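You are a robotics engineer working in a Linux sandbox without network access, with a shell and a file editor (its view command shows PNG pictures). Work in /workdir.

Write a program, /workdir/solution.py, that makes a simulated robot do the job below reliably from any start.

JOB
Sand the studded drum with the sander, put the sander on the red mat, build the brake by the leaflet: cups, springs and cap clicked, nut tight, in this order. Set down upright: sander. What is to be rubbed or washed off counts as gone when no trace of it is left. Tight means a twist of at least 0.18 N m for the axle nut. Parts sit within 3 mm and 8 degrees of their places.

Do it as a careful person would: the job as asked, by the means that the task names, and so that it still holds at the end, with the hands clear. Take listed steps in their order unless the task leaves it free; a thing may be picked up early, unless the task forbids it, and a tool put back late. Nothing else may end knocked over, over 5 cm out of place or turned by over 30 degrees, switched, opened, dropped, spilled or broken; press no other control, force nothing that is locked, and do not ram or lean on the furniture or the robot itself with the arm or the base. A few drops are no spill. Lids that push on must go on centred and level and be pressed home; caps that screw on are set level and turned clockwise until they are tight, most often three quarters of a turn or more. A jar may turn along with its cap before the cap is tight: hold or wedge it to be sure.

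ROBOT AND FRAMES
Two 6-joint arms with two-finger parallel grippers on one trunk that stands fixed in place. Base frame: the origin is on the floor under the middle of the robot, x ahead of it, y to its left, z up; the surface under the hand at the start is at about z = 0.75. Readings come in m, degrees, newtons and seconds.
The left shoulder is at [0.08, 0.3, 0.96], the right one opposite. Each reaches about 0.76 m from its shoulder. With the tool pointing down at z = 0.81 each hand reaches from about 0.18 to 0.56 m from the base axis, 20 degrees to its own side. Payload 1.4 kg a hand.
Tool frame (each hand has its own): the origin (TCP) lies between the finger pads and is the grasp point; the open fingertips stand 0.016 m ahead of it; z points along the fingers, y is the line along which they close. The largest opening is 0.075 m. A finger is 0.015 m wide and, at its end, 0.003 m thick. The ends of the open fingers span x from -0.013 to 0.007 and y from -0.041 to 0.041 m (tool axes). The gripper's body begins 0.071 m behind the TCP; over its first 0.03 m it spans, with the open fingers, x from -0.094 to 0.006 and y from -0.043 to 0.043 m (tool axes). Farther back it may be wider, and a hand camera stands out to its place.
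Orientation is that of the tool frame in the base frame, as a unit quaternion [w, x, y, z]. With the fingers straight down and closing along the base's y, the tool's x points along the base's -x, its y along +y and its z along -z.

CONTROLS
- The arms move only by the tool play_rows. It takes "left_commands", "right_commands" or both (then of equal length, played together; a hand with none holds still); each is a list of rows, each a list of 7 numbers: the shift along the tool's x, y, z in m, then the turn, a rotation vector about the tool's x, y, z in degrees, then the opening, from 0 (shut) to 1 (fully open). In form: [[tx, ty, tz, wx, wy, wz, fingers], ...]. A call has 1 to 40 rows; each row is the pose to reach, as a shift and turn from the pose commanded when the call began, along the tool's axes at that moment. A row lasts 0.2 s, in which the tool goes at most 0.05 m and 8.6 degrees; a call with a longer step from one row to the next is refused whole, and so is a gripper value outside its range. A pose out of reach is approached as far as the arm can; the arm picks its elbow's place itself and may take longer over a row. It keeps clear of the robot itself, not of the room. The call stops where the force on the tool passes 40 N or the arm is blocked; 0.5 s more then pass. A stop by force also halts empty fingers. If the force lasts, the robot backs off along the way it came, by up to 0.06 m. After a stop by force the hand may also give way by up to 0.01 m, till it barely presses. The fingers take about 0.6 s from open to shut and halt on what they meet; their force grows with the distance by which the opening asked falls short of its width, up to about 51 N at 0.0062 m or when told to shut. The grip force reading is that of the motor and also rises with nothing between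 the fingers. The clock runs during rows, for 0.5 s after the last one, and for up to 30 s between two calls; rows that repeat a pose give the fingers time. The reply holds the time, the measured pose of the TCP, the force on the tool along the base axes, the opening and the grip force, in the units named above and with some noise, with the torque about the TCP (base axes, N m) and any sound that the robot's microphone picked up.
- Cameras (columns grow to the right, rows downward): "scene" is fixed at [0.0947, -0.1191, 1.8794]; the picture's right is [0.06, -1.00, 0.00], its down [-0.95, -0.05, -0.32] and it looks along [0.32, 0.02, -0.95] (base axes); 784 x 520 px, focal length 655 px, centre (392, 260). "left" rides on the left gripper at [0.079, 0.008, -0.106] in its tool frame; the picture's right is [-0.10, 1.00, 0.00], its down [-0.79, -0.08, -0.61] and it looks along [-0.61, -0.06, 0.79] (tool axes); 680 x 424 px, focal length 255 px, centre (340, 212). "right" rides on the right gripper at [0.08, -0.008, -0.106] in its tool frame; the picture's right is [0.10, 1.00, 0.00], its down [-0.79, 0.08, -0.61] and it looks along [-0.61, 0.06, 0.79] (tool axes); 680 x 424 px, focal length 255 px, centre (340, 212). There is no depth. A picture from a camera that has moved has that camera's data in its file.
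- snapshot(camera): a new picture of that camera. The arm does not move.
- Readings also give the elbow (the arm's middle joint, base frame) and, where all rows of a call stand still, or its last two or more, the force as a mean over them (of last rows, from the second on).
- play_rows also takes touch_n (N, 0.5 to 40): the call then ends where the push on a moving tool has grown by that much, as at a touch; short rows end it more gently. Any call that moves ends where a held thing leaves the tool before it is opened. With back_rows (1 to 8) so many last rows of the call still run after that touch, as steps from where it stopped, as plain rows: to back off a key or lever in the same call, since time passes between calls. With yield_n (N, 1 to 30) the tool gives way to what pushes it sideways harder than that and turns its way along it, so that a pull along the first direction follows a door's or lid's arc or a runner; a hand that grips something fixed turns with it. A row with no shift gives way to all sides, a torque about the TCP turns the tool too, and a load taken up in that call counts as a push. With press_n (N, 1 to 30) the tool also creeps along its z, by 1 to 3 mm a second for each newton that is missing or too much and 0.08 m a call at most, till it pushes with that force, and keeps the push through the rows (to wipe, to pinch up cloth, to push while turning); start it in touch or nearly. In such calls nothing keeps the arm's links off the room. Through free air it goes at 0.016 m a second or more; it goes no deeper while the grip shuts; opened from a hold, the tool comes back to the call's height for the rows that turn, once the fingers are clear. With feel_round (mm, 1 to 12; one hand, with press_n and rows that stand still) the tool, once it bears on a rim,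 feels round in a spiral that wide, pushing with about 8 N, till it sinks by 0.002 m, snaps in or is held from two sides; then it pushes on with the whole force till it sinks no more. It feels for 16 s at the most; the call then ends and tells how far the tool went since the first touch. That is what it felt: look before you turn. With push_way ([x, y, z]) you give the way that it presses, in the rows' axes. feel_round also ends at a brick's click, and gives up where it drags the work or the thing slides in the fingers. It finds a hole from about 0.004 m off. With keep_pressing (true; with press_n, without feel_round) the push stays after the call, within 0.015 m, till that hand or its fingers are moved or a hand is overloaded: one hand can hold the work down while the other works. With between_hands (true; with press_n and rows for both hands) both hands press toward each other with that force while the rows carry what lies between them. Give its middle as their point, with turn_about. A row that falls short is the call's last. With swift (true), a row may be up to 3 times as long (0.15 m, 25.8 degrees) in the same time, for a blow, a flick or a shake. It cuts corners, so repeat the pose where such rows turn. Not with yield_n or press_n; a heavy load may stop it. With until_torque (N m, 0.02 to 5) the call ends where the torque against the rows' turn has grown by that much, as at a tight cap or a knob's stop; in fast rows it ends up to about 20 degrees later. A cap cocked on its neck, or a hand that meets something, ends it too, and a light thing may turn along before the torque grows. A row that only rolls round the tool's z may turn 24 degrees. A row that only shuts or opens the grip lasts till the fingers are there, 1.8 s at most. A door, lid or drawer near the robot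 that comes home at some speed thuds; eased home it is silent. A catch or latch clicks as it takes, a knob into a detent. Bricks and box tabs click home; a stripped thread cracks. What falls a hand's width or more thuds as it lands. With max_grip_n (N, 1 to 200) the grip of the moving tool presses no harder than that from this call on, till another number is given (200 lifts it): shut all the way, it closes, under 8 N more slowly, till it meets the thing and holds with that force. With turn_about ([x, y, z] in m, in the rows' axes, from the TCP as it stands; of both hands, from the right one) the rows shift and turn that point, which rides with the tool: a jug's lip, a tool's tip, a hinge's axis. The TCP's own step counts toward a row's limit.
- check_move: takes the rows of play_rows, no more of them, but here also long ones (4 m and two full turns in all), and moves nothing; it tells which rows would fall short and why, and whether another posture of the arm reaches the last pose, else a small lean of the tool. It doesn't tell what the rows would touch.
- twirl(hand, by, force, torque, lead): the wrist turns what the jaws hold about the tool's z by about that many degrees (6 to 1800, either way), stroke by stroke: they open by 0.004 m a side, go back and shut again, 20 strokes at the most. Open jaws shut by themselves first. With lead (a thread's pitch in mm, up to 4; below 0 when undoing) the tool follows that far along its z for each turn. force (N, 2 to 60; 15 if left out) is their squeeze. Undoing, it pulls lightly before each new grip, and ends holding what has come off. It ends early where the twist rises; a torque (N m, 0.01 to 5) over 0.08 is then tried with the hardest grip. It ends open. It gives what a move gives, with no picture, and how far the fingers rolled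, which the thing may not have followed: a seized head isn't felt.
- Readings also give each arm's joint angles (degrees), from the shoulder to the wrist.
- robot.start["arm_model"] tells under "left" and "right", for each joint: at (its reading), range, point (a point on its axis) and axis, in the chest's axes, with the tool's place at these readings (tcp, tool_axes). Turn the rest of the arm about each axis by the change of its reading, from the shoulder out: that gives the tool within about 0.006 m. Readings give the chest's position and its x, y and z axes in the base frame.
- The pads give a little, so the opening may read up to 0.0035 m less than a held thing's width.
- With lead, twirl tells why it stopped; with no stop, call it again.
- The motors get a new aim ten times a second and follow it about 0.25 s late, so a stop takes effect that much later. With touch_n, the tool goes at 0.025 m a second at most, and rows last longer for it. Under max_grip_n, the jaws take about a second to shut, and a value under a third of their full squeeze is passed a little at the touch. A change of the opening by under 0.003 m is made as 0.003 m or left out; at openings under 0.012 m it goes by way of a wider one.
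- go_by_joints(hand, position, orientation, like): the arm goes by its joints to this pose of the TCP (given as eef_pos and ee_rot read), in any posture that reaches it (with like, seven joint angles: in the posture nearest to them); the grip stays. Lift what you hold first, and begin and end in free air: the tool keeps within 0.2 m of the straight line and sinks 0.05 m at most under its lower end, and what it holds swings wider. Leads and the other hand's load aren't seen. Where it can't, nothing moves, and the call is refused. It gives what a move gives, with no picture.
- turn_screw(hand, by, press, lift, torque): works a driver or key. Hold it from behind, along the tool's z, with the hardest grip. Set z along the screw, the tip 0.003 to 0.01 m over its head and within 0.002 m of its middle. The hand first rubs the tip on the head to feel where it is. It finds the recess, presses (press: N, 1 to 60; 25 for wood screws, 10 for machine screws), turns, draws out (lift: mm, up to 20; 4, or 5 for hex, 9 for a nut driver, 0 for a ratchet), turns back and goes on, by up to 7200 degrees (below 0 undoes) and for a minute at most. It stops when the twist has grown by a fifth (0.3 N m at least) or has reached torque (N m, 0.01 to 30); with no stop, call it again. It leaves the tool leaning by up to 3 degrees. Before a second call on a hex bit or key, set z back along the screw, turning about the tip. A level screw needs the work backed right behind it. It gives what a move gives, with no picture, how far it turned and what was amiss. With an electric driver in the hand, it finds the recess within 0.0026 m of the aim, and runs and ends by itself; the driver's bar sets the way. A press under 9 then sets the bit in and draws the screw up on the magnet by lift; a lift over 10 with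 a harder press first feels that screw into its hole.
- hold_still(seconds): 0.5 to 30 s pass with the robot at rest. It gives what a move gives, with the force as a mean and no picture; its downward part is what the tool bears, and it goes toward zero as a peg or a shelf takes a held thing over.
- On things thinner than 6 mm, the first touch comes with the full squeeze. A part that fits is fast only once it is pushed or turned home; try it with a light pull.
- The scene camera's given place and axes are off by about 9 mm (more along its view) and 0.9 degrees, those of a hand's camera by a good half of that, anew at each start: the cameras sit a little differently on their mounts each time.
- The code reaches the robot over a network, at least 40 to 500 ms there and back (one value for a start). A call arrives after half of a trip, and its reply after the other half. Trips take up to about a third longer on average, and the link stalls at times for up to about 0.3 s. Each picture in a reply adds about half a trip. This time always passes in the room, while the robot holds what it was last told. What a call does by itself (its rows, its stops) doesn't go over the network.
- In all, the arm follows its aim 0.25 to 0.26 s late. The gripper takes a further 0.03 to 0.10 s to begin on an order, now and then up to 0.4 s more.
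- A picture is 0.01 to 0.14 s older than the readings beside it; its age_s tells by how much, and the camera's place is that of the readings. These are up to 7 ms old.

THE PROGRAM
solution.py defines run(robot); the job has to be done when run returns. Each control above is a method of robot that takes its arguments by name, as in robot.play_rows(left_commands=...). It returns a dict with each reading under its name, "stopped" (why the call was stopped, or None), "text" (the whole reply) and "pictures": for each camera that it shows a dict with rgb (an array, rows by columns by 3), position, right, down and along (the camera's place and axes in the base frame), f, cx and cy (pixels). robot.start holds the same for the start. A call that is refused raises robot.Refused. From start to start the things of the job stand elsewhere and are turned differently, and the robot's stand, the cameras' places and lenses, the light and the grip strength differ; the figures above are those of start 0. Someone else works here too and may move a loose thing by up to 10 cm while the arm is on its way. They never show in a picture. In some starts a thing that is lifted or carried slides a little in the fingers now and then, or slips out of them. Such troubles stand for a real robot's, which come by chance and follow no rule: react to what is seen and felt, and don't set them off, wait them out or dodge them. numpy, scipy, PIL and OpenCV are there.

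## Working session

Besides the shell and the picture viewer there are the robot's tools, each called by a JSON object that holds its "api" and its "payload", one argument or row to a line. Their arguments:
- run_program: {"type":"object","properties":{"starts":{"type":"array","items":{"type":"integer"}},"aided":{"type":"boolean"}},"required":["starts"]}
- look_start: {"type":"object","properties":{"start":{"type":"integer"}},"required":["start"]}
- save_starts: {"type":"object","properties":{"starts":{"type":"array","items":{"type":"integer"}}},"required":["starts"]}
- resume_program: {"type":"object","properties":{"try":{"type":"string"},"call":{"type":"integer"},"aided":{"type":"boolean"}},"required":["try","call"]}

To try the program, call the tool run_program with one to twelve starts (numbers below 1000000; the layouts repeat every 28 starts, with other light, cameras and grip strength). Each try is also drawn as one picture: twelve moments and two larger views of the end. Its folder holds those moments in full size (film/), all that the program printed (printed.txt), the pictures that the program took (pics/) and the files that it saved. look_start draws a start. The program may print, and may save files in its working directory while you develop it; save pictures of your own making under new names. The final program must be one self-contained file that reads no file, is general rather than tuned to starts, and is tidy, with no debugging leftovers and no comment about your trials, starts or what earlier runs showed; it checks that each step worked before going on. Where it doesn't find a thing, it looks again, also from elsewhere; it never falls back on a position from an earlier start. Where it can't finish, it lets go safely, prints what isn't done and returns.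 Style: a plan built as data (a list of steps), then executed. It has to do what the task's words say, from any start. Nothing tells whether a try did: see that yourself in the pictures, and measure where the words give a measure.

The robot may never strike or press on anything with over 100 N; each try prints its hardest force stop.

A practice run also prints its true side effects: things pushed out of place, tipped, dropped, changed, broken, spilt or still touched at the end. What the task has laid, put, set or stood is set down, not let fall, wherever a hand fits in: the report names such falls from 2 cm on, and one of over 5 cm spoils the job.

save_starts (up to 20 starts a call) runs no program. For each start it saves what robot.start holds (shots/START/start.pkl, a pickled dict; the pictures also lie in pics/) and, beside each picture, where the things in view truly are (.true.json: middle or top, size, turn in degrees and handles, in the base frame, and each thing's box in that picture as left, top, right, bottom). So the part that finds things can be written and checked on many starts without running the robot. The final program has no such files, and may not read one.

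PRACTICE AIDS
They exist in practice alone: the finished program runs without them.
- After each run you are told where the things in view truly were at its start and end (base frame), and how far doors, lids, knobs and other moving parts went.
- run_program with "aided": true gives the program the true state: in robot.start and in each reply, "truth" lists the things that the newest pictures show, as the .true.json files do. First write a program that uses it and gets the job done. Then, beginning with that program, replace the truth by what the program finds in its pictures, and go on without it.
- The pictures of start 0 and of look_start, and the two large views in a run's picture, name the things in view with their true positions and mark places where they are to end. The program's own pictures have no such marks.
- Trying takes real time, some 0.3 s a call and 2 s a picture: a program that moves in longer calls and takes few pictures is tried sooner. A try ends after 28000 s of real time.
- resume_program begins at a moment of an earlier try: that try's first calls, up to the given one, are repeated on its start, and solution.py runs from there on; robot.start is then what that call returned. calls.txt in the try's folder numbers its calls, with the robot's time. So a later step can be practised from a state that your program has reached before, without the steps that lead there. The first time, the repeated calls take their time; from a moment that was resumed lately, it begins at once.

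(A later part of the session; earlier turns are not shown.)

```bash
cd /workdir; wc -l src/*.py; cat src/l_moves.py
```

```text
   130 src/a_base.py
   137 src/b_shape.py
   144 src/c_fit.py
    73 src/d_kin.py
    41 src/dev0.py
    25 src/dev1.py
   145 src/e_belief.py
    68 src/f_parts.py
   319 src/g_hand.py
   160 src/h_room.py
   146 src/i_kinds.py
   162 src/j_cell.py
   151 src/k_route.py
   363 src/l_moves.py
   104 src/m_sand.py
   280 src/n_drum.py
    79 src/o_nut.py
   192 src/p_find.py
   210 src/q_survey.py
   268 src/r_job.py
  3197 total
# ---------------------------------------------------------------------------------------------
# Taking, setting down, fitting and pressing.
# ---------------------------------------------------------------------------------------------

GRIP_POINT = np.array([0.0, 0.0, 11.0])
RESTING = np.array([2.0, 2.0, 0.3, 0.1, 0.1, 3.0])
SPRING_REACH = 612.0   # farther from the shoulder, the arm is too unsteady to lift a spring


def distance_from(hand, thing):
    return np.hypot(*(thing.pose[:3, 3] - shoulder(hand.side))[:2])


def close_on(cell, thing, hand, grasp, source):
    """Brings the jaws round a thing, which counts as lying at a pose, and shuts them; gives how far off they are."""
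    thing.base = thing.base @ inv(thing.pose) @ source
    jaws = min(grasp.width + thing.kind.spare, FULL_OPENING)

    def at(back):
        return backed(thing.pose @ grasp.pose, back)

    def look(reach):
        if not cell.look(hand, [thing], reach):
            raise Lost(thing)
        if thing.kind is SPRING and twist(thing.pose, source) > 22:
            raise Failed("the spring has rolled over")

    cell.travel(hand, cell.room(hand).clear_of(at(0), 50), min(jaws + 20, FULL_OPENING))
    look(24)
    hand.go(at(24), 12, jaws)
    look(8)
    hand.settle(at(22), GRIP_POINT, (2.0, 4), 3)
    hand.go(at(0), 6)
    if hand.settle(at(0), GRIP_POINT, (1.8, 1.2)) > 5:
        hand.shunned.append(at(0))
        raise Failed(f"something is in the way at the {thing.kind.name}")
    if finger_height(at(0), jaws) < (3.2 if thing.kind is SPRING else 2):
        hand.bears, hand.push = GRIP_POINT, -3 * UP
        hand.follow([hand.joints_for(shift(z=-2) @ at(0))] * 2)
    hand.play([hand.aim], 0)
    hand.push = np.zeros(3)
    LOG("took", thing.kind.name, hand.side, "off", pose_step(inv(hand.pose) @ at(0)), "opening", hand.opening, hand.force)
    return pose_step(inv(hand.pose) @ at(0))


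def grip(cell, thing, leg):
    hand, grasp = leg.hand, leg.grasp
    off = close_on(cell, thing, hand, grasp, leg.source)
    if not -5 < hand.opening - grasp.width < 3:
        hand.shunned.append(hand.pose)
        hand.play([hand.aim], grasp.width + thing.kind.spare)
        raise Lost(thing)
    hand.held, hand.grasp = thing, grasp
    pivot = shift(*GRIP_POINT) @ ry(angle_of(*(way_back(hand.pose) @ hand.pose[:3, :3])[[2, 0]]))
    rolled = shift(z=BARREL_HEIGHT) @ rx(grasp.roll) @ shift(z=-BARREL_HEIGHT)
    thing.put(step_pose(off * [1, 0, 1, 0, 1, 0]) @ inv(grasp.pose) @ rolled, [1.5, 0.6, 1.5, 3.0, 3.0, 1.5], hand, pivot)


def tug(cell, thing):
    """Pinches what the fingertips can reach of a far thing, and draws it nearer along the bench."""
    hand, grasp, source = best_hold(cell, thing, thing.kind.tugs, thing.kind.spare)
    close_on(cell, thing, hand, grasp, source)
    room, points = cell.room(hand, [thing]), np.r_[apply(thing.pose, thing.kind.points[::10]), apply(hand.pose, finger_points(30))]
    inward = heading(shoulder(hand.side) - thing.pose[:3, 3])
    ways = [(rz(inward + aside) @ shift(length))[:3, 3] for aside in (0, -20, 20, -40, 40) for length in (55, 40, 25)]
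    way = max(ways, key=lambda way: 5 * room.gap(points + np.linspace(way / 3, way, 4)[:, None], far=12).min()
              + (way @ rz(inward)[:3, 0]) - 100 * np.isnan(room.joints(shift(*way) @ hand.pose)).any())
    LOG("tug", way)
    hand.go(shift(*way) @ hand.pose, 6)
    let_go(hand, thing.kind.spare + 10)
    thing.put(shift(*way) @ thing.pose, RESTING)
    raise Lost(thing, "was out of reach and has been drawn nearer")


def take(cell, thing, leg):
    hand = leg.hand
    grip(cell, thing, leg)
    hand.weight, hand.bears = thing.kind.weight, apply(thing.base, thing.kind.middle)
    hand.go(cell.room(hand).raised(hand.pose, hand.pose[2, 3] + 35), 12)
    cell.look(hand, [thing])


def let_go(hand, spare):
    hand.weight, hand.held = 0.0, None
    hand.relax()
    hand.play([hand.aim], hand.opening + spare)


def tool_for(hand, pose):
    """The pose of the tool at which what it holds is at a pose."""
    return pose @ inv(hand.held.pose) @ hand.pose


def set_down(cell, hand, pose):
    thing = hand.held
    for floor in (other for other in cell.things if other.kind in (MAT, BEARING) and not other.holder):
        if np.linalg.norm((floor.pose - pose)[:2, 3]) < 15:
            place = inv(floor.pose) @ pose
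            cell.travel(hand, cell.room(hand).raised(tool_for(hand, shift(z=25) @ pose), tool_for(hand, shift(z=55) @ pose)[2, 3]))
            if not cell.look(hand, [floor], 24):
                raise Lost(floor)
            pose = shift(*(floor.pose @ place - pose)[:2, 3]) @ pose
    cell.travel(hand, tool_for(hand, shift(z=25) @ pose))
    cell.look(hand, [thing])
    hand.go(tool_for(hand, shift(z=5) @ pose), 8)
    hand.settle(tool_for(hand, shift(z=4) @ pose), GRIP_POINT, (2, 2), 3)
    hand.push = -1.5 * UP
    hand.go(tool_for(hand, shift(z=-1) @ pose), 3)
    miss = (thing.pose - pose)[:3, 3]
    LOG("down", miss, hand.force)
    let_go(hand, thing.kind.spare)
    thing.put(shift(*miss[:2]) @ pose, RESTING + (thing.kind is SPRING) * np.array([0, 0, 0.5, 3, 3, 0]))
    cell.back_off(hand, 35)
    if not cell.look(hand, [thing], 16):
        raise Lost(thing)


def fetch(cell, thing, goals, rise=0.0):
    """Takes a thing so that it can be brought to one of some poses; gives that last leg."""
    if thing.kind is SPRING and not thing.holder and min(distance_from(hand, thing) for hand in cell.hands) > SPRING_REACH:
        tug(cell, thing)
    for count in range(10):
        leg = route(cell, thing, goals, rise, max(4.5 - 0.7 * count, 0.5))
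        if not leg and thing.holder in cell.hands:
            break
        elif not leg:
            tug(cell, thing)
        elif leg.hand.held is not thing:
            take(cell, thing, leg)
        elif leg.final:
            return leg
        else:
            set_down(cell, leg.hand, leg.target)
    raise Failed(f"no good hold on the {thing.kind.name}")


def put_aside(cell, thing, allowed=lambda spot: True):
    """Sets a thing down on an open part of the bench."""
    spots = [spot for spot, _ in bench_spots(cell, thing, allowed)]
    if not spots:
        raise Failed(f"there is no room for the {thing.kind.name}")
    leg = fetch(cell, thing, (np.array(spots)[:, None] @ thing.kind.turns[::len(thing.kind.turns) // 12 + 1]).reshape(-1, 4, 4))
    set_down(cell, leg.hand, leg.target)


def stand_up(cell, thing):
    """Turns a thing that has tipped over most of the way back, and lets it settle on the bench."""
    leaning = shift(z=-apply(rx(-70), thing.kind.points)[:, 2].min()) @ rx(-70)
    spots = np.array([spot for spot, _ in bench_spots(cell, thing)]).reshape(-1, 4, 4)
    leg = fetch(cell, thing, spots @ leaning)
    set_down(cell, leg.hand, leg.target)
    raise Lost(thing, "had tipped over and has been set up again")


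@dataclass(eq=False)
class Seat:
    """Where a part belongs, in the plate's frame."""
    kind: Kind
    poses: np.ndarray
    entry: float          # how far above that it meets its mate
    clear: float = 20.0   # from how much higher it has to come straight down
    point: tuple = (0, 0, 0)   # the point of it that is steered
    bite: float = 3.8     # how far past its mate's edge it is surely in
    slack: float = 2.3    # how far above it may stop
    forces: tuple = ()    # with which it is pressed home
    clicks: bool = False
    spare: float = 5.0    # how far the jaws open to let it go
    captive: bool = False   # on the spindle, where it can only be too high
    doubt: float = 2.0    # about its place in the hand, along the line of sight

    @property
    def deep(self):
        return self.entry > 30


class Insertion:
    """Lowers a held thing to a depth above a pose on the plate."""

    taps, capture = 24, 1.1   # the most taps, and from how far off one of them goes in

    def __init__(self, cell, thing, seat, goal, depth=0.0):
        self.cell, self.thing, self.hand, self.seat, self.goal, self.depth = cell, thing, thing.holder, seat, goal, depth
        self.point, self.shallow = apply(goal, seat.point), seat.entry < depth + 6
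        self.probe, self.misses = apply(thing.base, seat.point), []

    def at(self, height, aside=(0, 0), tilt=(0, 0)):
        moved = shift(*self.point + [*aside, height]) @ turn([*tilt, 0]) @ shift(*-self.point)
        return tool_for(self.hand, self.cell.plate.pose @ moved @ self.goal)

    @property
    def off(self):
        return apply(inv(self.cell.plate.pose) @ self.thing.pose, self.seat.point) - self.point

    @property
    def down(self):
        return self.off[2] < self.depth + self.seat.slack

    @property
    def well_in(self):
        return self.off[2] < self.seat.entry - self.seat.bite

    def look(self):
        before = self.thing.pose
        self.cell.look(self.hand, [*self.cell.marks, self.thing])
        if twist(before, self.thing.pose) > 25:
            raise Failed(f"the {self.thing.kind.name} has turned in the hand")

    def hover(self, height, aside, tolerance, tries):
        point = apply(inv(self.hand.pose) @ self.thing.pose, self.seat.point)
        self.hand.settle(self.at(height, aside), point, tolerance, tries)

    def sink(self, aside, force=3.0, step=8.0):
        """Goes down by a short stretch; a hard push is let up again at once. Tells how far it got."""
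        hand, before, aims = self.hand, self.off[2], []
        hand.bears = apply(inv(hand.pose) @ self.thing.pose, self.thing.kind.middle)
        strengths = (force, force, force, 3, 3) if force > 3 else (3,) * 4 if hand.push.any() else (0, 0, 1.5, 3, 3)
        for share, strength in zip((0.4, 0.75, 1, 1, 1), strengths):
            hand.push = -strength * UP
            aims += hand.lead([hand.joints_for(self.at(max(before - share * step, self.depth - 2 - 2 * bool(self.depth)), aside))])
        trouble = hand.play(aims, swift=force > 3)
        LOG("sink", np.array(aside), force, self.off, pose_step(inv(self.cell.plate.pose) @ self.thing.pose @ inv(self.goal))[3:], hand.force, TT(self.thing), (trouble or "")[:40])
        return before - self.off[2]

    def approach(self):
        """Comes over the entry; gives the doubt that is left about its place, which is widest along the line of sight."""
        height = self.seat.entry + self.seat.clear
        self.cell.travel(self.hand, self.at(height))
        self.look()
        self.hand.go(self.at(height - 4), 8)
        self.hover(height - 8, (0, 0), (2, 4), 3)
        sight = unit((inv(self.cell.plate.pose) @ self.hand.eye)[:2, 3] - self.point[:2])
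        return np.array([sight / self.seat.doubt, [sight[1] / 1.1, -sight[0] / 1.1]])

    def rise(self, height, aside):
        self.hand.push = np.zeros(3)
        self.hand.go(self.at(height, aside), 8)

    def tap(self, aside, look):
        """Comes down till something stops it, or it is well in."""
        entry = self.seat.entry
        self.rise(entry + 5, aside)
        if look:
            self.look()
        self.hover(entry + 3.5, aside, (0.8, 2.5), 4)
        while self.sink(aside) > 2 and self.off[2] > max(entry - 4, self.depth + 2):
            pass

    def enter(self):
        """Taps about the entry, at the likeliest places first, till the thing goes in."""
        asides = np.mgrid[-6:6.1:0.5, -6:6.1:0.5].reshape(2, -1).T
        chances = np.exp(-0.5 * np.square(asides @ self.approach().T).sum(1))
        if self.depth and self.shallow:
            self.tap(-4 * unit(self.point[:2] + [0.1, 0]), True)
            self.went_in()
        for attempt in range(self.taps):
            aim = asides[chances.argmax()]
            self.tap(aim, attempt % 4 == 0)
            if np.linalg.norm(self.off[:2] - aim) > 12:
                break
            if self.went_in():
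                return
            for place, sureness in ((self.off[:2], 0.7), (aim, 0.25)):
                chances *= 1 - sureness * np.exp(-np.square((asides - place) / self.capture).sum(1))
        raise Failed(f"the {self.thing.kind.name} does not go in")

    def went_in(self):
        """The camera's depth is rough, so a tap is also compared with those that have missed."""
        if self.well_in or not (self.shallow or self.seat.deep):
            return self.well_in
        level, mouth = apply(forward(self.hand.side, self.hand.joints), self.probe)[2], self.seat.entry + 1.5 * self.seat.deep
        LOG("level", level, np.array(self.misses))
        if self.misses and level < np.median(self.misses) - 1.4 and self.off[2] < mouth:
            if self.seat.deep:   # it has wedged
                self.sink(self.off[:2], 8.0)
            if self.down or self.well_in:
                return True
        if self.off[2] < mouth + 2.5:
            self.misses.append(level)
        return False

    def slide(self):
        """Follows the mate down, pushing as hard as the fit asks."""
        force, moved_at = 3.0, 3.0
        while force < 36:
            gain = self.sink(self.off[:2] * 0.6, force, 12.0)
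            if gain > 1.5:
                moved_at = force
            if gain < 5:
                if self.off[2] < self.depth + 7 and gain <= 1.5 and force > moved_at:
                    self.look()
                    if self.down:
                        return
                force += 3
        raise Failed(f"the {self.thing.kind.name} is stuck")

    def run(self):
        try:
            self.enter()
            if not self.down and not self.shallow:
                self.slide()
            if self.thing.kind is SPRING:   # its hooks have play in their holes
                self.hover(self.off[2], (0, 0), (1.3, 3), 3)
        except (Lost, NoWay):
            raise
        except Failed:
            self.withdraw()
            raise

    def withdraw(self):
        self.hand.shunned.append(self.at(self.depth))
        self.hand.relax()
        self.hand.go(self.cell.room(self.hand).raised(self.hand.pose, self.hand.pose[2, 3] + self.seat.entry + 20 - self.off[2]), 8)


def stiff_way(side, joints, point, most=10.0):
    """The way to push down on a point: leaning towards the line from the wrist, which would give way otherwise."""
    line = point - link_poses(side, joints)[3][:3, 3]
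    slant = np.radians(min(angle_of(-line[2], np.hypot(*line[:2])), most))
    return unit(line * [1, 1, 0]) * np.sin(slant) - UP * np.cos(slant)


def bear_down(hand, forces):
    """Pushes down and lets up again, ever harder, till something clicks."""
    start, clicks = hand.pose, hand.clicks
    way = stiff_way(hand.side, hand.joints, apply(forward(hand.side, hand.joints), hand.bears))
    for force in forces:
        sunk = min(apply(hand.pose, hand.bears)[2] - apply(start, hand.bears)[2], 0)
        joints, aims = hand.joints_for(shift(z=sunk) @ start), []
        for strength in (6, 6, force, force, force, force, 3):
            hand.push = strength * way
            aims += hand.lead([joints])
        trouble = hand.play(aims, swift=True)
        LOG("bear", force, (trouble or "")[:60], hand.force, apply(hand.pose, hand.bears) - apply(start, hand.bears))
        if hand.clicks > clicks or trouble:
            break
    hand.relax()


def press(cell, thing, home, forces):
    """Presses a thing home with the fingertips of a hand, and gives that hand."""
    hand, touch, source = best_hold(cell, thing, thing.kind.touches, 0)
    turned, clicks = inv(thing.pose) @ source, hand.clicks

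    def at(height):
        """A round thing that sits cocked is pressed on its high side."""
        place, lever = thing.pose @ turned, thing.kind.points[:, 0].max() / 3 * (len(thing.kind.turns) > 6)
        return shift(z=height) @ place @ shift(lever * np.clip(12 * place[2, 0], -1, 1)) @ touch.pose

    cell.travel(hand, at(20), touch.width)
    cell.look(hand, [*cell.marks, thing])
    hand.go(at(5), 8)
    cell.look(hand, [*cell.marks, thing])
    hand.settle(at(4), TIP_EDGE, (0.9, 2))
    hand.bears, hand.push = TIP_EDGE, -2.5 * UP
    hand.follow([hand.joints_for(at(height)) for height in (2, 0, -1, -1)])
    LOG("on", apply(inv(thing.pose) @ hand.pose, TIP_EDGE))
    if thing.kind is SPRING and hand.clicks == clicks:   # it may lean on its hooks
        hand.settle(shift(*(home - thing.pose)[:2, 3] @ home[:2, 1] * home[:2, 1]) @ at(-1), TIP_EDGE, (1.3, 4), 3)
        LOG("centred", apply(inv(home) @ hand.pose, TIP_EDGE))
    if hand.clicks == clicks:
        bear_down(hand, forces)
    cell.back_off(hand, 35)
    return hand
```

```bash
cd /workdir; cat src/r_job.py; cat src/i_kinds.py
```

```text
# ---------------------------------------------------------------------------------------------
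# The steps of the job. Each can be begun again after a mishap, and checks its own result.
# ---------------------------------------------------------------------------------------------

JUST_SEATED = np.array([1.0, 1.0, 1.5, 1.5, 1.5, 1.5])


def sand_drum(cell):
    drum, rusty, tried = cell.the(DRUM), EIGHTHS, {angle: [] for angle in EIGHTHS}
    if cell.setbacks >= 2 or distance_from(nearer_hand(cell, drum), drum) > SANDING_REACH:
        empty_hands(cell)
        bring_drum_near(cell, drum)
    outward = heading(drum.pose[:3, 3] - shoulder(nearer_hand(cell, drum).side))
    hand = fetch(cell, cell.the(SANDER), shift(*drum.pose[:2, 3], 100) @ rz(outward) @ spins(4), 10).hand
    for _ in range(6):
        rusty = rusty_ones(cell, hand, drum, rusty)
        if not len(rusty):
            return
        for angle in rusty:
            with contextlib.suppress(NoWay):
                rub(cell, hand, drum, angle, tried[angle])
    raise Failed("some rust is left on the drum")


def put_sander_on_mat(cell):
    sander, mat = cell.the(SANDER), cell.the(MAT)
    leg = fetch(cell, sander, mat.pose @ shift(z=5) @ spins(24))
    set_down(cell, leg.hand, leg.target)
    if np.linalg.norm((sander.pose - mat.pose)[:2, 3]) > 15:
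        raise Failed("the sander is not on the mat")


def seated_pose(cell, seat):
    """Of a seat's poses, the one nearest to its thing."""
    return min(seat.poses, key=functools.partial(twist, inv(cell.plate.pose) @ cell.fitted[seat].pose))


def off_seat(cell, seat, pressed):
    """How far a fitted thing is from its seat, as a share of what is allowed; before it is pressed it may sit higher."""
    thing, pose = cell.fitted[seat], cell.plate.pose @ seated_pose(cell, seat)
    off = apply(thing.pose, thing.kind.middle) - apply(pose, thing.kind.middle)
    LOG("sits", off, lean(inv(pose) @ thing.pose), TT(thing))
    if seat.captive:
        return max(off[2], 0) / (4 if seat.deep else 2.9 if pressed else seat.entry + 4)
    tilt = lean(inv(pose) @ thing.pose) / (30 if thing.kind is SPRING else 8 if pressed else 15)
    return max(tilt, np.linalg.norm(off) / 2.9 if pressed else max(np.hypot(*off[:2]) / 3.5, abs(off[2]) / (seat.entry + 1)))


def check_seat(cell, hand, seat, pressed=True):
    """Makes sure that a thing is in its seat; where one picture leaves doubt, others are taken from other sides."""
    thing = cell.fitted[seat]
    things = list(dict.fromkeys([*cell.marks, thing]))
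    heights = np.arange(0, seat.entry + 1, 3) if seat.forces else ()
    if cell.look(hand, things, heights=heights) and off_seat(cell, seat, pressed) < (0.7 if pressed else 1):
        return
    thing.loosen([0, 0, 4, 0, 0, 0] if seat.captive else ASTRAY)
    sightings = 0
    for _, pose in itertools.islice(outlooks(cell, hand, apply(thing.pose, thing.kind.middle)), 3):
        with contextlib.suppress(NoWay):
            cell.travel(hand, pose)
            sightings += cell.look(hand, things, heights=heights)
    if sightings < 2 and seat.captive:
        return
    if sightings < 2 or off_seat(cell, seat, pressed) >= 1:
        del cell.fitted[seat]
        if sightings < 2:
            raise Lost(thing, "is not in its seat")
        if thing.kind is CYLINDER:
            put_aside(cell, thing)
        raise Failed(f"the {thing.kind.name} sat askew")


def insert(cell, seat):
    """Brings a loose part to its seat and lets it go there; gives the hand that did it."""
    loose = [thing for thing in cell.things if thing.kind is seat.kind and thing not in cell.fitted.values()]
    thing = min(loose, key=lambda thing: (not thing.holder, np.linalg.norm((thing.pose - cell.the(DRUM).pose)[:2, 3])))
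    leg = fetch(cell, thing, cell.plate.pose @ seat.poses, seat.entry + seat.clear)
    hand, goal, clicks = leg.hand, inv(cell.plate.pose) @ leg.target, leg.hand.clicks
    Insertion(cell, thing, seat, goal, leg.grasp.above).run()
    if seat.forces and hand.clicks == clicks and not (seat.clicks and leg.grasp.above):
        bear_down(hand, seat.forces[:3])
    if hand.clicks > clicks:
        cell.clicked.add(thing)
    height = (inv(cell.plate.pose @ goal) @ thing.pose)[2, 3]
    let_go(hand, seat.spare)
    cell.fitted[seat] = thing
    thing.put(goal, JUST_SEATED + [0, 0, max(height, 0), 5 * (seat.kind is SPRING), 0, 0], cell.plate)
    cell.back_off(hand, 40)
    return hand


def press_home(cell, hand, seat):
    """Presses a thing till it clicks or, if it is not made to click, till it is seen to be home."""
    thing = cell.fitted[seat]
    for count, allowed in enumerate((0, 0.55, 0.55, 0.7, 0.9)):
        if thing in cell.clicked:
            cell.look(hand, [*cell.marks, thing])
            return
        check_seat(cell, hand, seat, False)
        if not seat.clicks and off_seat(cell, seat, True) < allowed:
            return
        if count < 4:
            clicks = sum(each.clicks for each in cell.hands)
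            hand = press(cell, thing, cell.plate.pose @ seated_pose(cell, seat), seat.forces)
            play = [0, 0, 1, 5 * (seat.kind is SPRING), 0, 0] if seat.clicks else [0, 0, 3, 2, 2, 0]
            thing.put(seated_pose(cell, seat), JUST_SEATED + play, cell.plate)
            if sum(each.clicks for each in cell.hands) > clicks:
                cell.clicked.add(thing)
    if seat.clicks:
        del cell.fitted[seat]
    raise Failed(f"the {thing.kind.name} does not go home")


def fit(cell, seat):
    hand = insert(cell, seat) if seat not in cell.fitted else nearer_hand(cell, cell.plate)
    (press_home if seat.forces else check_seat)(cell, hand, seat)


def bring_drum_near(cell, drum):
    goal = lifting_place(cell, drum)
    for thing, gap in in_the_way(cell, drum, goal[None, :2, 3]).items():
        if gap[0] < 10 and thing.kind in MOVABLE:
            put_aside(cell, thing, lambda spot: path_gaps(drum, goal[None, :2, 3], spot[None])[0] > 55)
    slide_drum(cell, drum, goal)


def fit_drum(cell, seat):
    drum = cell.the(DRUM)
    for _ in range(4):
        plan = carry_plan(cell, drum, drum.pose @ DRUM.turns, np.zeros(4))
        if plan:
            break
        bring_drum_near(cell, drum)
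    else:
        raise Failed("the drum cannot be brought within reach of both hands")
    place, grasps, goal = plan
    goal = inv(cell.plate.pose) @ goal
    try:
        yoke = take_drum(cell, drum, place, grasps)
        yoke.bear((5, 9, 11))
        yoke.settle(shift(z=25) @ yoke.place, (8, 6, 2), 10)
        Lowering(cell, drum, seat, goal).run()
        yoke.bear((7, 3, 0))
    except Failed:
        leave_drum(cell, drum, shift(*drum.pose[:2, 3]) @ rz(heading(drum.pose[:3, 0])), None, JUST_FOUND)
        raise
    turned = rz(heading((inv(cell.plate.pose @ goal) @ drum.pose)[:3, 0]))
    leave_drum(cell, drum, goal @ turned, cell.plate, [0.5, 0.5, 1.5, 0.3, 0.3, 3])
    cell.fitted[seat] = drum
    cell.look(cell.hands[0], [drum])
    check_seat(cell, cell.hands[1], seat)


def tighten_nut(cell):
    tighten(cell, cell.the(NUT))


# ---------------------------------------------------------------------------------------------
# The plan, and its execution.
# ---------------------------------------------------------------------------------------------

ANY_WAY, ACROSS = spins(24), rz([90, -90])
CLICK = {"forces": (14, 20, 25, 30), "clicks": True}


@dataclass
class Step:
    words: str
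    action: object
    seat: Seat = None

    def do(self, cell):
        self.action(cell, *[self.seat] if self.seat else [])


PLAN = [
    Step("find the things", survey),
    Step("sand the drum", sand_drum),
    Step("put the sander on the red mat", put_sander_on_mat),
    Step("set the wheel cylinder in its pocket", fit, Seat(CYLINDER, shift(POCKET, 0, DECK) @ ACROSS, 4.2, doubt=3.0)),
    *(Step(f"lay the {kind.name} on its pins", fit, Seat(kind, shift(z=SHOE_WEB)[None], 11, point=(0, side * HOLD_DOWN[1], 0)))
      for kind, side in ((RIGHT_SHOE, -1), (LEFT_SHOE, 1))),
    *(Step(f"click the {name} cup on", fit, Seat(CUP, shift(0, side * HOLD_DOWN[1], SHOE_WEB + 2.1) @ ANY_WAY, 7.8, slack=4, **CLICK))
      for name, side in (("right", -1), ("left", 1))),
    *(Step(f"click the {name} spring in", fit,
           Seat(SPRING, shift(side * SPRING_HOLE[0], 0, SHOE_WEB + 7.3) @ ACROSS, 7.5, point=(0, 0, -13), slack=4, **CLICK))
      for name, side in (("far", 1), ("near", -1))),
    Step("slide the inner bearing down the spindle", fit,
         Seat(BEARING, shift(z=COLLAR_TOP) @ ANY_WAY, SHOULDER_TOP - COLLAR_TOP, 32, captive=True)),
    Step("slide the spacer down the spindle", fit,
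         Seat(SPACER, shift(z=COLLAR_TOP + 12) @ ANY_WAY, SHOULDER_TOP - COLLAR_TOP - 12, 32, captive=True)),
    Step("lower the drum over the shoes", fit_drum, Seat(DRUM, shift(z=DRUM_FOOT) @ ANY_WAY, 44, 85, (0, 0, 40), captive=True)),
    Step("press the outer bearing into the hub", fit,
         Seat(BEARING, shift(z=127) @ ANY_WAY, 11.5, 32, bite=1.7, forces=(10, 18, 25, 29, 29), spare=8, captive=True)),
    Step("lay the washer on", fit, Seat(WASHER, shift(z=139) @ ANY_WAY, 17.4, 15, spare=8, captive=True)),
    Step("set the nut on the spindle", fit, Seat(NUT, shift(z=NUT_START) @ ANY_WAY, 5.4, spare=8)),
    Step("tighten the nut", tighten_nut),
    Step("click the cap on", fit, Seat(CAP, shift(z=133) @ ANY_WAY, 6, 35, spare=8, **CLICK)),
]
ATTEMPTS = 14


def free_hands(cell):
    for hand in cell.hands:
        if not hand.parked:
            hand.weight *= bool(hand.held)
            hand.relax()
            if not hand.held and hand.jaws == 0:
                hand.play([hand.aim], hand.opening + 10)
            cell.back_off(hand, 40)


def empty_hands(cell):
    for hand in cell.hands:
        if hand.held:
            put_aside(cell, hand.held)


def recover(cell, failure):
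    """Frees the hands, finds what was lost, sets down what is held and sets up what has tipped over."""
    free_hands(cell)
    for thing in list(cell.lost):
        find_again(cell, thing)
        cell.lost.remove(thing)
    if not isinstance(failure, Lost):
        empty_hands(cell)
    for thing in cell.things:
        if thing.kind in TIPPED:
            empty_hands(cell)
            stand_up(cell, thing)


def carry_out(cell, step):
    """Does a step, beginning it again after a mishap; raises Failed if it cannot be done."""
    failure = None
    for cell.setbacks in range(ATTEMPTS):
        try:
            if failure:
                recover(cell, failure)
            return step.do(cell)
        except Failed as error:
            failure = error
            print(f"{step.words}: {failure}")
            LOG("FAILED", step.words, failure, WHERE())
            if isinstance(failure, Hopeless):
                break
            if isinstance(failure, Lost):
                cell.lost.add(failure.thing)
    raise failure


def run(robot):
    cell = Cell(robot)
    for number, step in enumerate(PLAN):
        try:
            carry_out(cell, step)
        except Failed:
            with contextlib.suppress(Failed):
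                free_hands(cell)
                empty_hands(cell)
            print("Not done:", "; ".join(step.words for step in PLAN[number:]))
            break
    else:
        print("The job is done.")
    with contextlib.suppress(Failed):
        cell.park_all()
# ---------------------------------------------------------------------------------------------
# Kinds of things, and the ways to take hold of them.
# ---------------------------------------------------------------------------------------------


@dataclass(eq=False)
class Grasp:
    pose: np.ndarray    # of the tool, in the thing's frame
    width: float
    cost: float = 0.0
    last: float = 0.0   # the further cost of fitting the thing with this grasp
    above: float = 0.0  # how far above its seat the thing has to be let go
    roll: float = 0.0   # how far the jaws roll the thing about its x as they shut


@functools.cache
def pinch(floor, pitch, depth=11.0):
    """The tool at a pitch, gripping the z axis `depth` ahead of the TCP, with the fingertips down to floor."""
    pose = ry(180 - pitch) @ shift(z=-depth)
    return shift(z=floor - apply(pose, FINGER_CORNERS)[:, 2].min()) @ pose


def touch(height, pitch, opening=0.0):
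    """The tool at a pitch, with the lower edge of its fingertips at a height on the z axis."""
    return Grasp(shift(z=height) @ ry(180 - pitch) @ shift(*-TIP_EDGE), opening, (pitch / 30) ** 2)


TIP_EDGE = np.array([4.6, 0.0, 16.7])
PITCHES = (0, 10, 20, 28, 35, 42, 48, 54, 61, 66)
ALL_PITCHES = (-42, -30, -15, *PITCHES)   # what lies close to the robot is taken with the fingers pointing back


def upright_grasps(width, floor, depth=11.0, cost=0.0, **costs):
    return [Grasp(pinch(floor, pitch, depth), width, cost + (pitch < 0), **costs) for pitch in ALL_PITCHES]


def spins(count):
    return rz(np.arange(count) * 360 / count)


# Paints: the mix of the logarithms of red, green and blue that is about 1 higher on a thing than on the bench.
PAINTS = {"olive": (-10.8, 24.7, -14.8), "white": (0.5, 0.6, 0.9), "grey": (-3.0, 0, 3.0), "shiny": (-0.9, 0.5, 1.9), "black": (-1.7, -0.3, 1.1),
          "dark": (-0.9, -0.4, 0.1), "red": (1.9, -3.8, 1.9), "yellow": (-2.2, 4.4, -2.2), "brass": (-5.5, 11, -5.5),
          "tan": (2.5, 1.5, 0), "rust": (3.0, 0, -2.0), "copper": (4.5, -14, 9.5)}


@dataclass(eq=False)
class Kind:
    name: str
    shape: Shape
    paint: str
    turns: np.ndarray   # under which it looks the same
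    grasps: list = ()
    spare: float = 12.0  # how much wider than itself the jaws come down on it
    weight: float = 0.0
    touches: list = ()   # of the fingertips, to press it home
    tugs: list = ()      # pinches that are good only to draw it along
    lies: list = (np.eye(4),)   # the poses in which it rests
    faint: int = 1              # how hard it is to tell by its paint
    nearby: list = (np.eye(4),)   # the steps from a place that its paint shows, at which its edges are tried
    waist: float = np.inf       # beyond this, along its x, it is dark

    def points(self):
        size = np.ptp(self.shape.faces)
        return cloud(self.shape.faces, 1.6 if size < 150 else 2.2 if size < 300 else 8)

    def middle(self):
        return (self.points.min(0) + self.points.max(0)) / 2


def shoe_grasps(face):
    """Across the rim and lining; face: -1 for the shoe that lies turned over."""
    return [Grasp(rz(face * angle) @ shift(y=-69.8 * face) @ rz(way) @ pinch(3.6, pitch), 6.0, abs(angle) / 80 + (pitch < 0))
            for angle in (-26, -13, 13, 26) for way in (0, 180) for pitch in ALL_PITCHES[:-2]]


def spring_grasps():
    """The coil has six flats; a grip on two of them cannot roll."""
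    rolls = {30: 0.0, 90: 0.0, 150: 0.0, 120: 1.5, 50: 1.0, 72: 1.0, 108: 1.0, 15: 1.5, 0: 1.5}
    return [Grasp(shift(x) @ rx(roll) @ pinch(floor, pitch, 13), 9.6, abs(x) / 60 + (3 + floor) / 3 + rolls[abs(roll)],
                  0.0 if abs(roll) == 30 else np.inf)
            for roll in {sign * roll for roll in rolls for sign in (1, -1)}
            for x, floor in ((0, -3), (0, -1.5), (-12, -3), (-12, -1.5), (-20, -3), (-20, -1.5), (-25, -3), (0, 0))
            for pitch in PITCHES[1:-2]]


SPRING_TUGS = [Grasp(shift(x) @ rx(roll) @ rz(skew) @ pinch(-4, pitch, 14), width + abs(skew) * slope, abs(skew) / 60 + abs(x) / 30)
               for x, width, slope in ((0, 22, 0.5), (-14, 22, 0.5), (-32, 20, 0.3), (-39, 20, 0.15))
               for roll in (72, -72, 120, -120, 180) for skew in range(-70, 71, 10) for pitch in (20, 35, 42, 46, 50)]
CYLINDER_TUGS = [Grasp(shift(-15, 0, BARREL_HEIGHT) @ rx(tilt) @ rz(skew) @ ry(180 - pitch) @ shift(z=-13), 16 + abs(skew) / 4,
                       abs(tilt) / 60 + abs(skew) / 30)
                 for tilt in range(-60, 61, 10) for skew in (0, -10, 10, -20, 20) for pitch in range(6, 87, 8)]


PLATE = Kind("plate", PLATE_SHAPE, "olive", spins(1))
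LEAFLET = Kind("leaflet", LEAFLET_SHAPE, "white", spins(1), nearby=[shift(x, y) for x in (-25, 0, 25, 50) for y in (-25, 0, 25)])
RACK = Kind("rack", RACK_SHAPE, "tan", spins(2))
STAND = Kind("stand", STAND_SHAPE, "tan", spins(2))
MAT = Kind("red mat", MAT_SHAPE, "red", spins(2))
SANDER = Kind("sander", SANDER_SHAPE, "yellow", spins(2),
              [Grasp(rz(90) @ pinch(18, pitch, 6), 57.0, last=abs(pitch - 30) / 15) for pitch in PITCHES]
              + upright_grasps(28, 18, 6, last=2.5))
CYLINDER = Kind("wheel cylinder", CYLINDER_SHAPE, "copper", spins(2),
                [Grasp(shift(x, 0, BARREL_HEIGHT) @ rx(tilt) @ pinch(-4 if tilt else -7, pitch, 9), 21.7,
                       abs(tilt) / 60 + abs(x) / 6 + (pitch < 0), (abs(tilt) > 15) / 2 if abs(tilt) < 30 and not x else np.inf,
                       roll=tilt * abs(tilt) / 62)
                 for x in (0, -12) for tilt in (0, -12, 12, -22, 22, -35, 35) for pitch in ALL_PITCHES], tugs=CYLINDER_TUGS, waist=13.2, faint=2)
RIGHT_SHOE = Kind("right shoe", SHOE_SHAPE, "black", spins(1), shoe_grasps(1), lies=[shift(z=14)])
LEFT_SHOE = Kind("left shoe", SHOE_SHAPE.placed(rx(180)), "black", spins(1), shoe_grasps(-1), lies=[shift(z=14)])
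SHOES = (RIGHT_SHOE, LEFT_SHOE)
CUP = Kind("cup", CUP_SHAPE, "brass", spins(24),
           [grasp for floor in (2.5, 5) for grasp in upright_grasps(17, floor, cost=floor / 10)]
           + upright_grasps(17, 8, 13, cost=1.0, last=2.0, above=5.5),
           touches=[touch(12, pitch) for pitch in PITCHES[1:]])
SPRING = Kind("spring", SPRING_SHAPE, "red", spins(2), spring_grasps(), 7.0, lies=[shift(z=5.2) @ rx(72), shift(z=16.2)], tugs=SPRING_TUGS,
              touches=[replace(straddle, pose=rx(roll) @ rz(skew) @ straddle.pose, cost=straddle.cost + abs(skew) / 30 + abs(roll) / 15)
                       for skew in (0, -15, 15, -30, 30) for roll in (0, -8, 8) for pitch in PITCHES[1:]
                       for straddle in [touch(3.5, pitch, 6.0 / np.cos(np.radians(skew)))]])
BEARING = Kind("bearing", BEARING_SHAPE, "grey", spins(24), upright_grasps(42, 2.5) + upright_grasps(42, 7, 13, cost=0.5, above=7.0),
               touches=[touch(12, pitch, 29) for pitch in PITCHES])
SPACER = Kind("spacer", SPACER_SHAPE, "dark", spins(24), upright_grasps(26.7, 20, 6))
DRUM = Kind("drum", DRUM_SHAPE, "grey rust", spins(4), 
            [Grasp(rz(skew) @ grasp.pose, grasp.width, abs(skew) / 30) for skew in (0, -12, 12) for grasp in upright_grasps(HUB_WIDTH, 73, 5)],
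            faint=2, nearby=rz(np.arange(0, 90, 18)))
WASHER = Kind("washer", WASHER_SHAPE, "grey shiny", spins(24), 
              upright_grasps(32, -1.5, 13, above=4.0) + upright_grasps(32, 0, 13, cost=0.5, above=2.5), 8.0,
              lies=[np.eye(4), shift(z=12)])
NUT = Kind("nut", NUT_SHAPE, "brass", spins(6), upright_grasps(21.8, 2.5))
CAP = Kind("cap", CAP_SHAPE, "grey shiny", spins(24), upright_grasps(49.7, 10, 8), touches=[touch(30, pitch) for pitch in PITCHES[1:]],
           tugs=[Grasp(shift(x) @ pinch(floor, pitch, 14), 50, abs(x) / 8) for x in (0, -4, -8) for floor in (12, 16, 19) for pitch in range(50, 61, 2)])



def tipped(kind, roll, width, floor, turns=1):
    """The kind of a thing that has fallen over about its x; it is taken along that axis."""
    shape = kind.shape.placed(rx(roll))
    grasps = [replace(grasp, pose=rz(way) @ grasp.pose) for way in (90, -90) for grasp in upright_grasps(width, floor)]
    points = shape.faces.reshape(-1, 3)
    shape = shape.placed(shift(0, -(points[:, 1].min() + points[:, 1].max()) / 2, -points[:, 2].min()))
    return Kind(kind.name, shape, kind.paint, spins(turns), grasps, waist=kind.waist, faint=kind.faint)


TIPPED = (tipped(CUP, 90, 17, 2.5, 2), tipped(NUT, 90, 25, 4, 2), tipped(SPACER, 90, 26.7, 6, 2), tipped(CYLINDER, 94.5, 37.9, 4),
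          tipped(SANDER, 93, 60, 8), tipped(SANDER, 180, 60, 10, 2))
```

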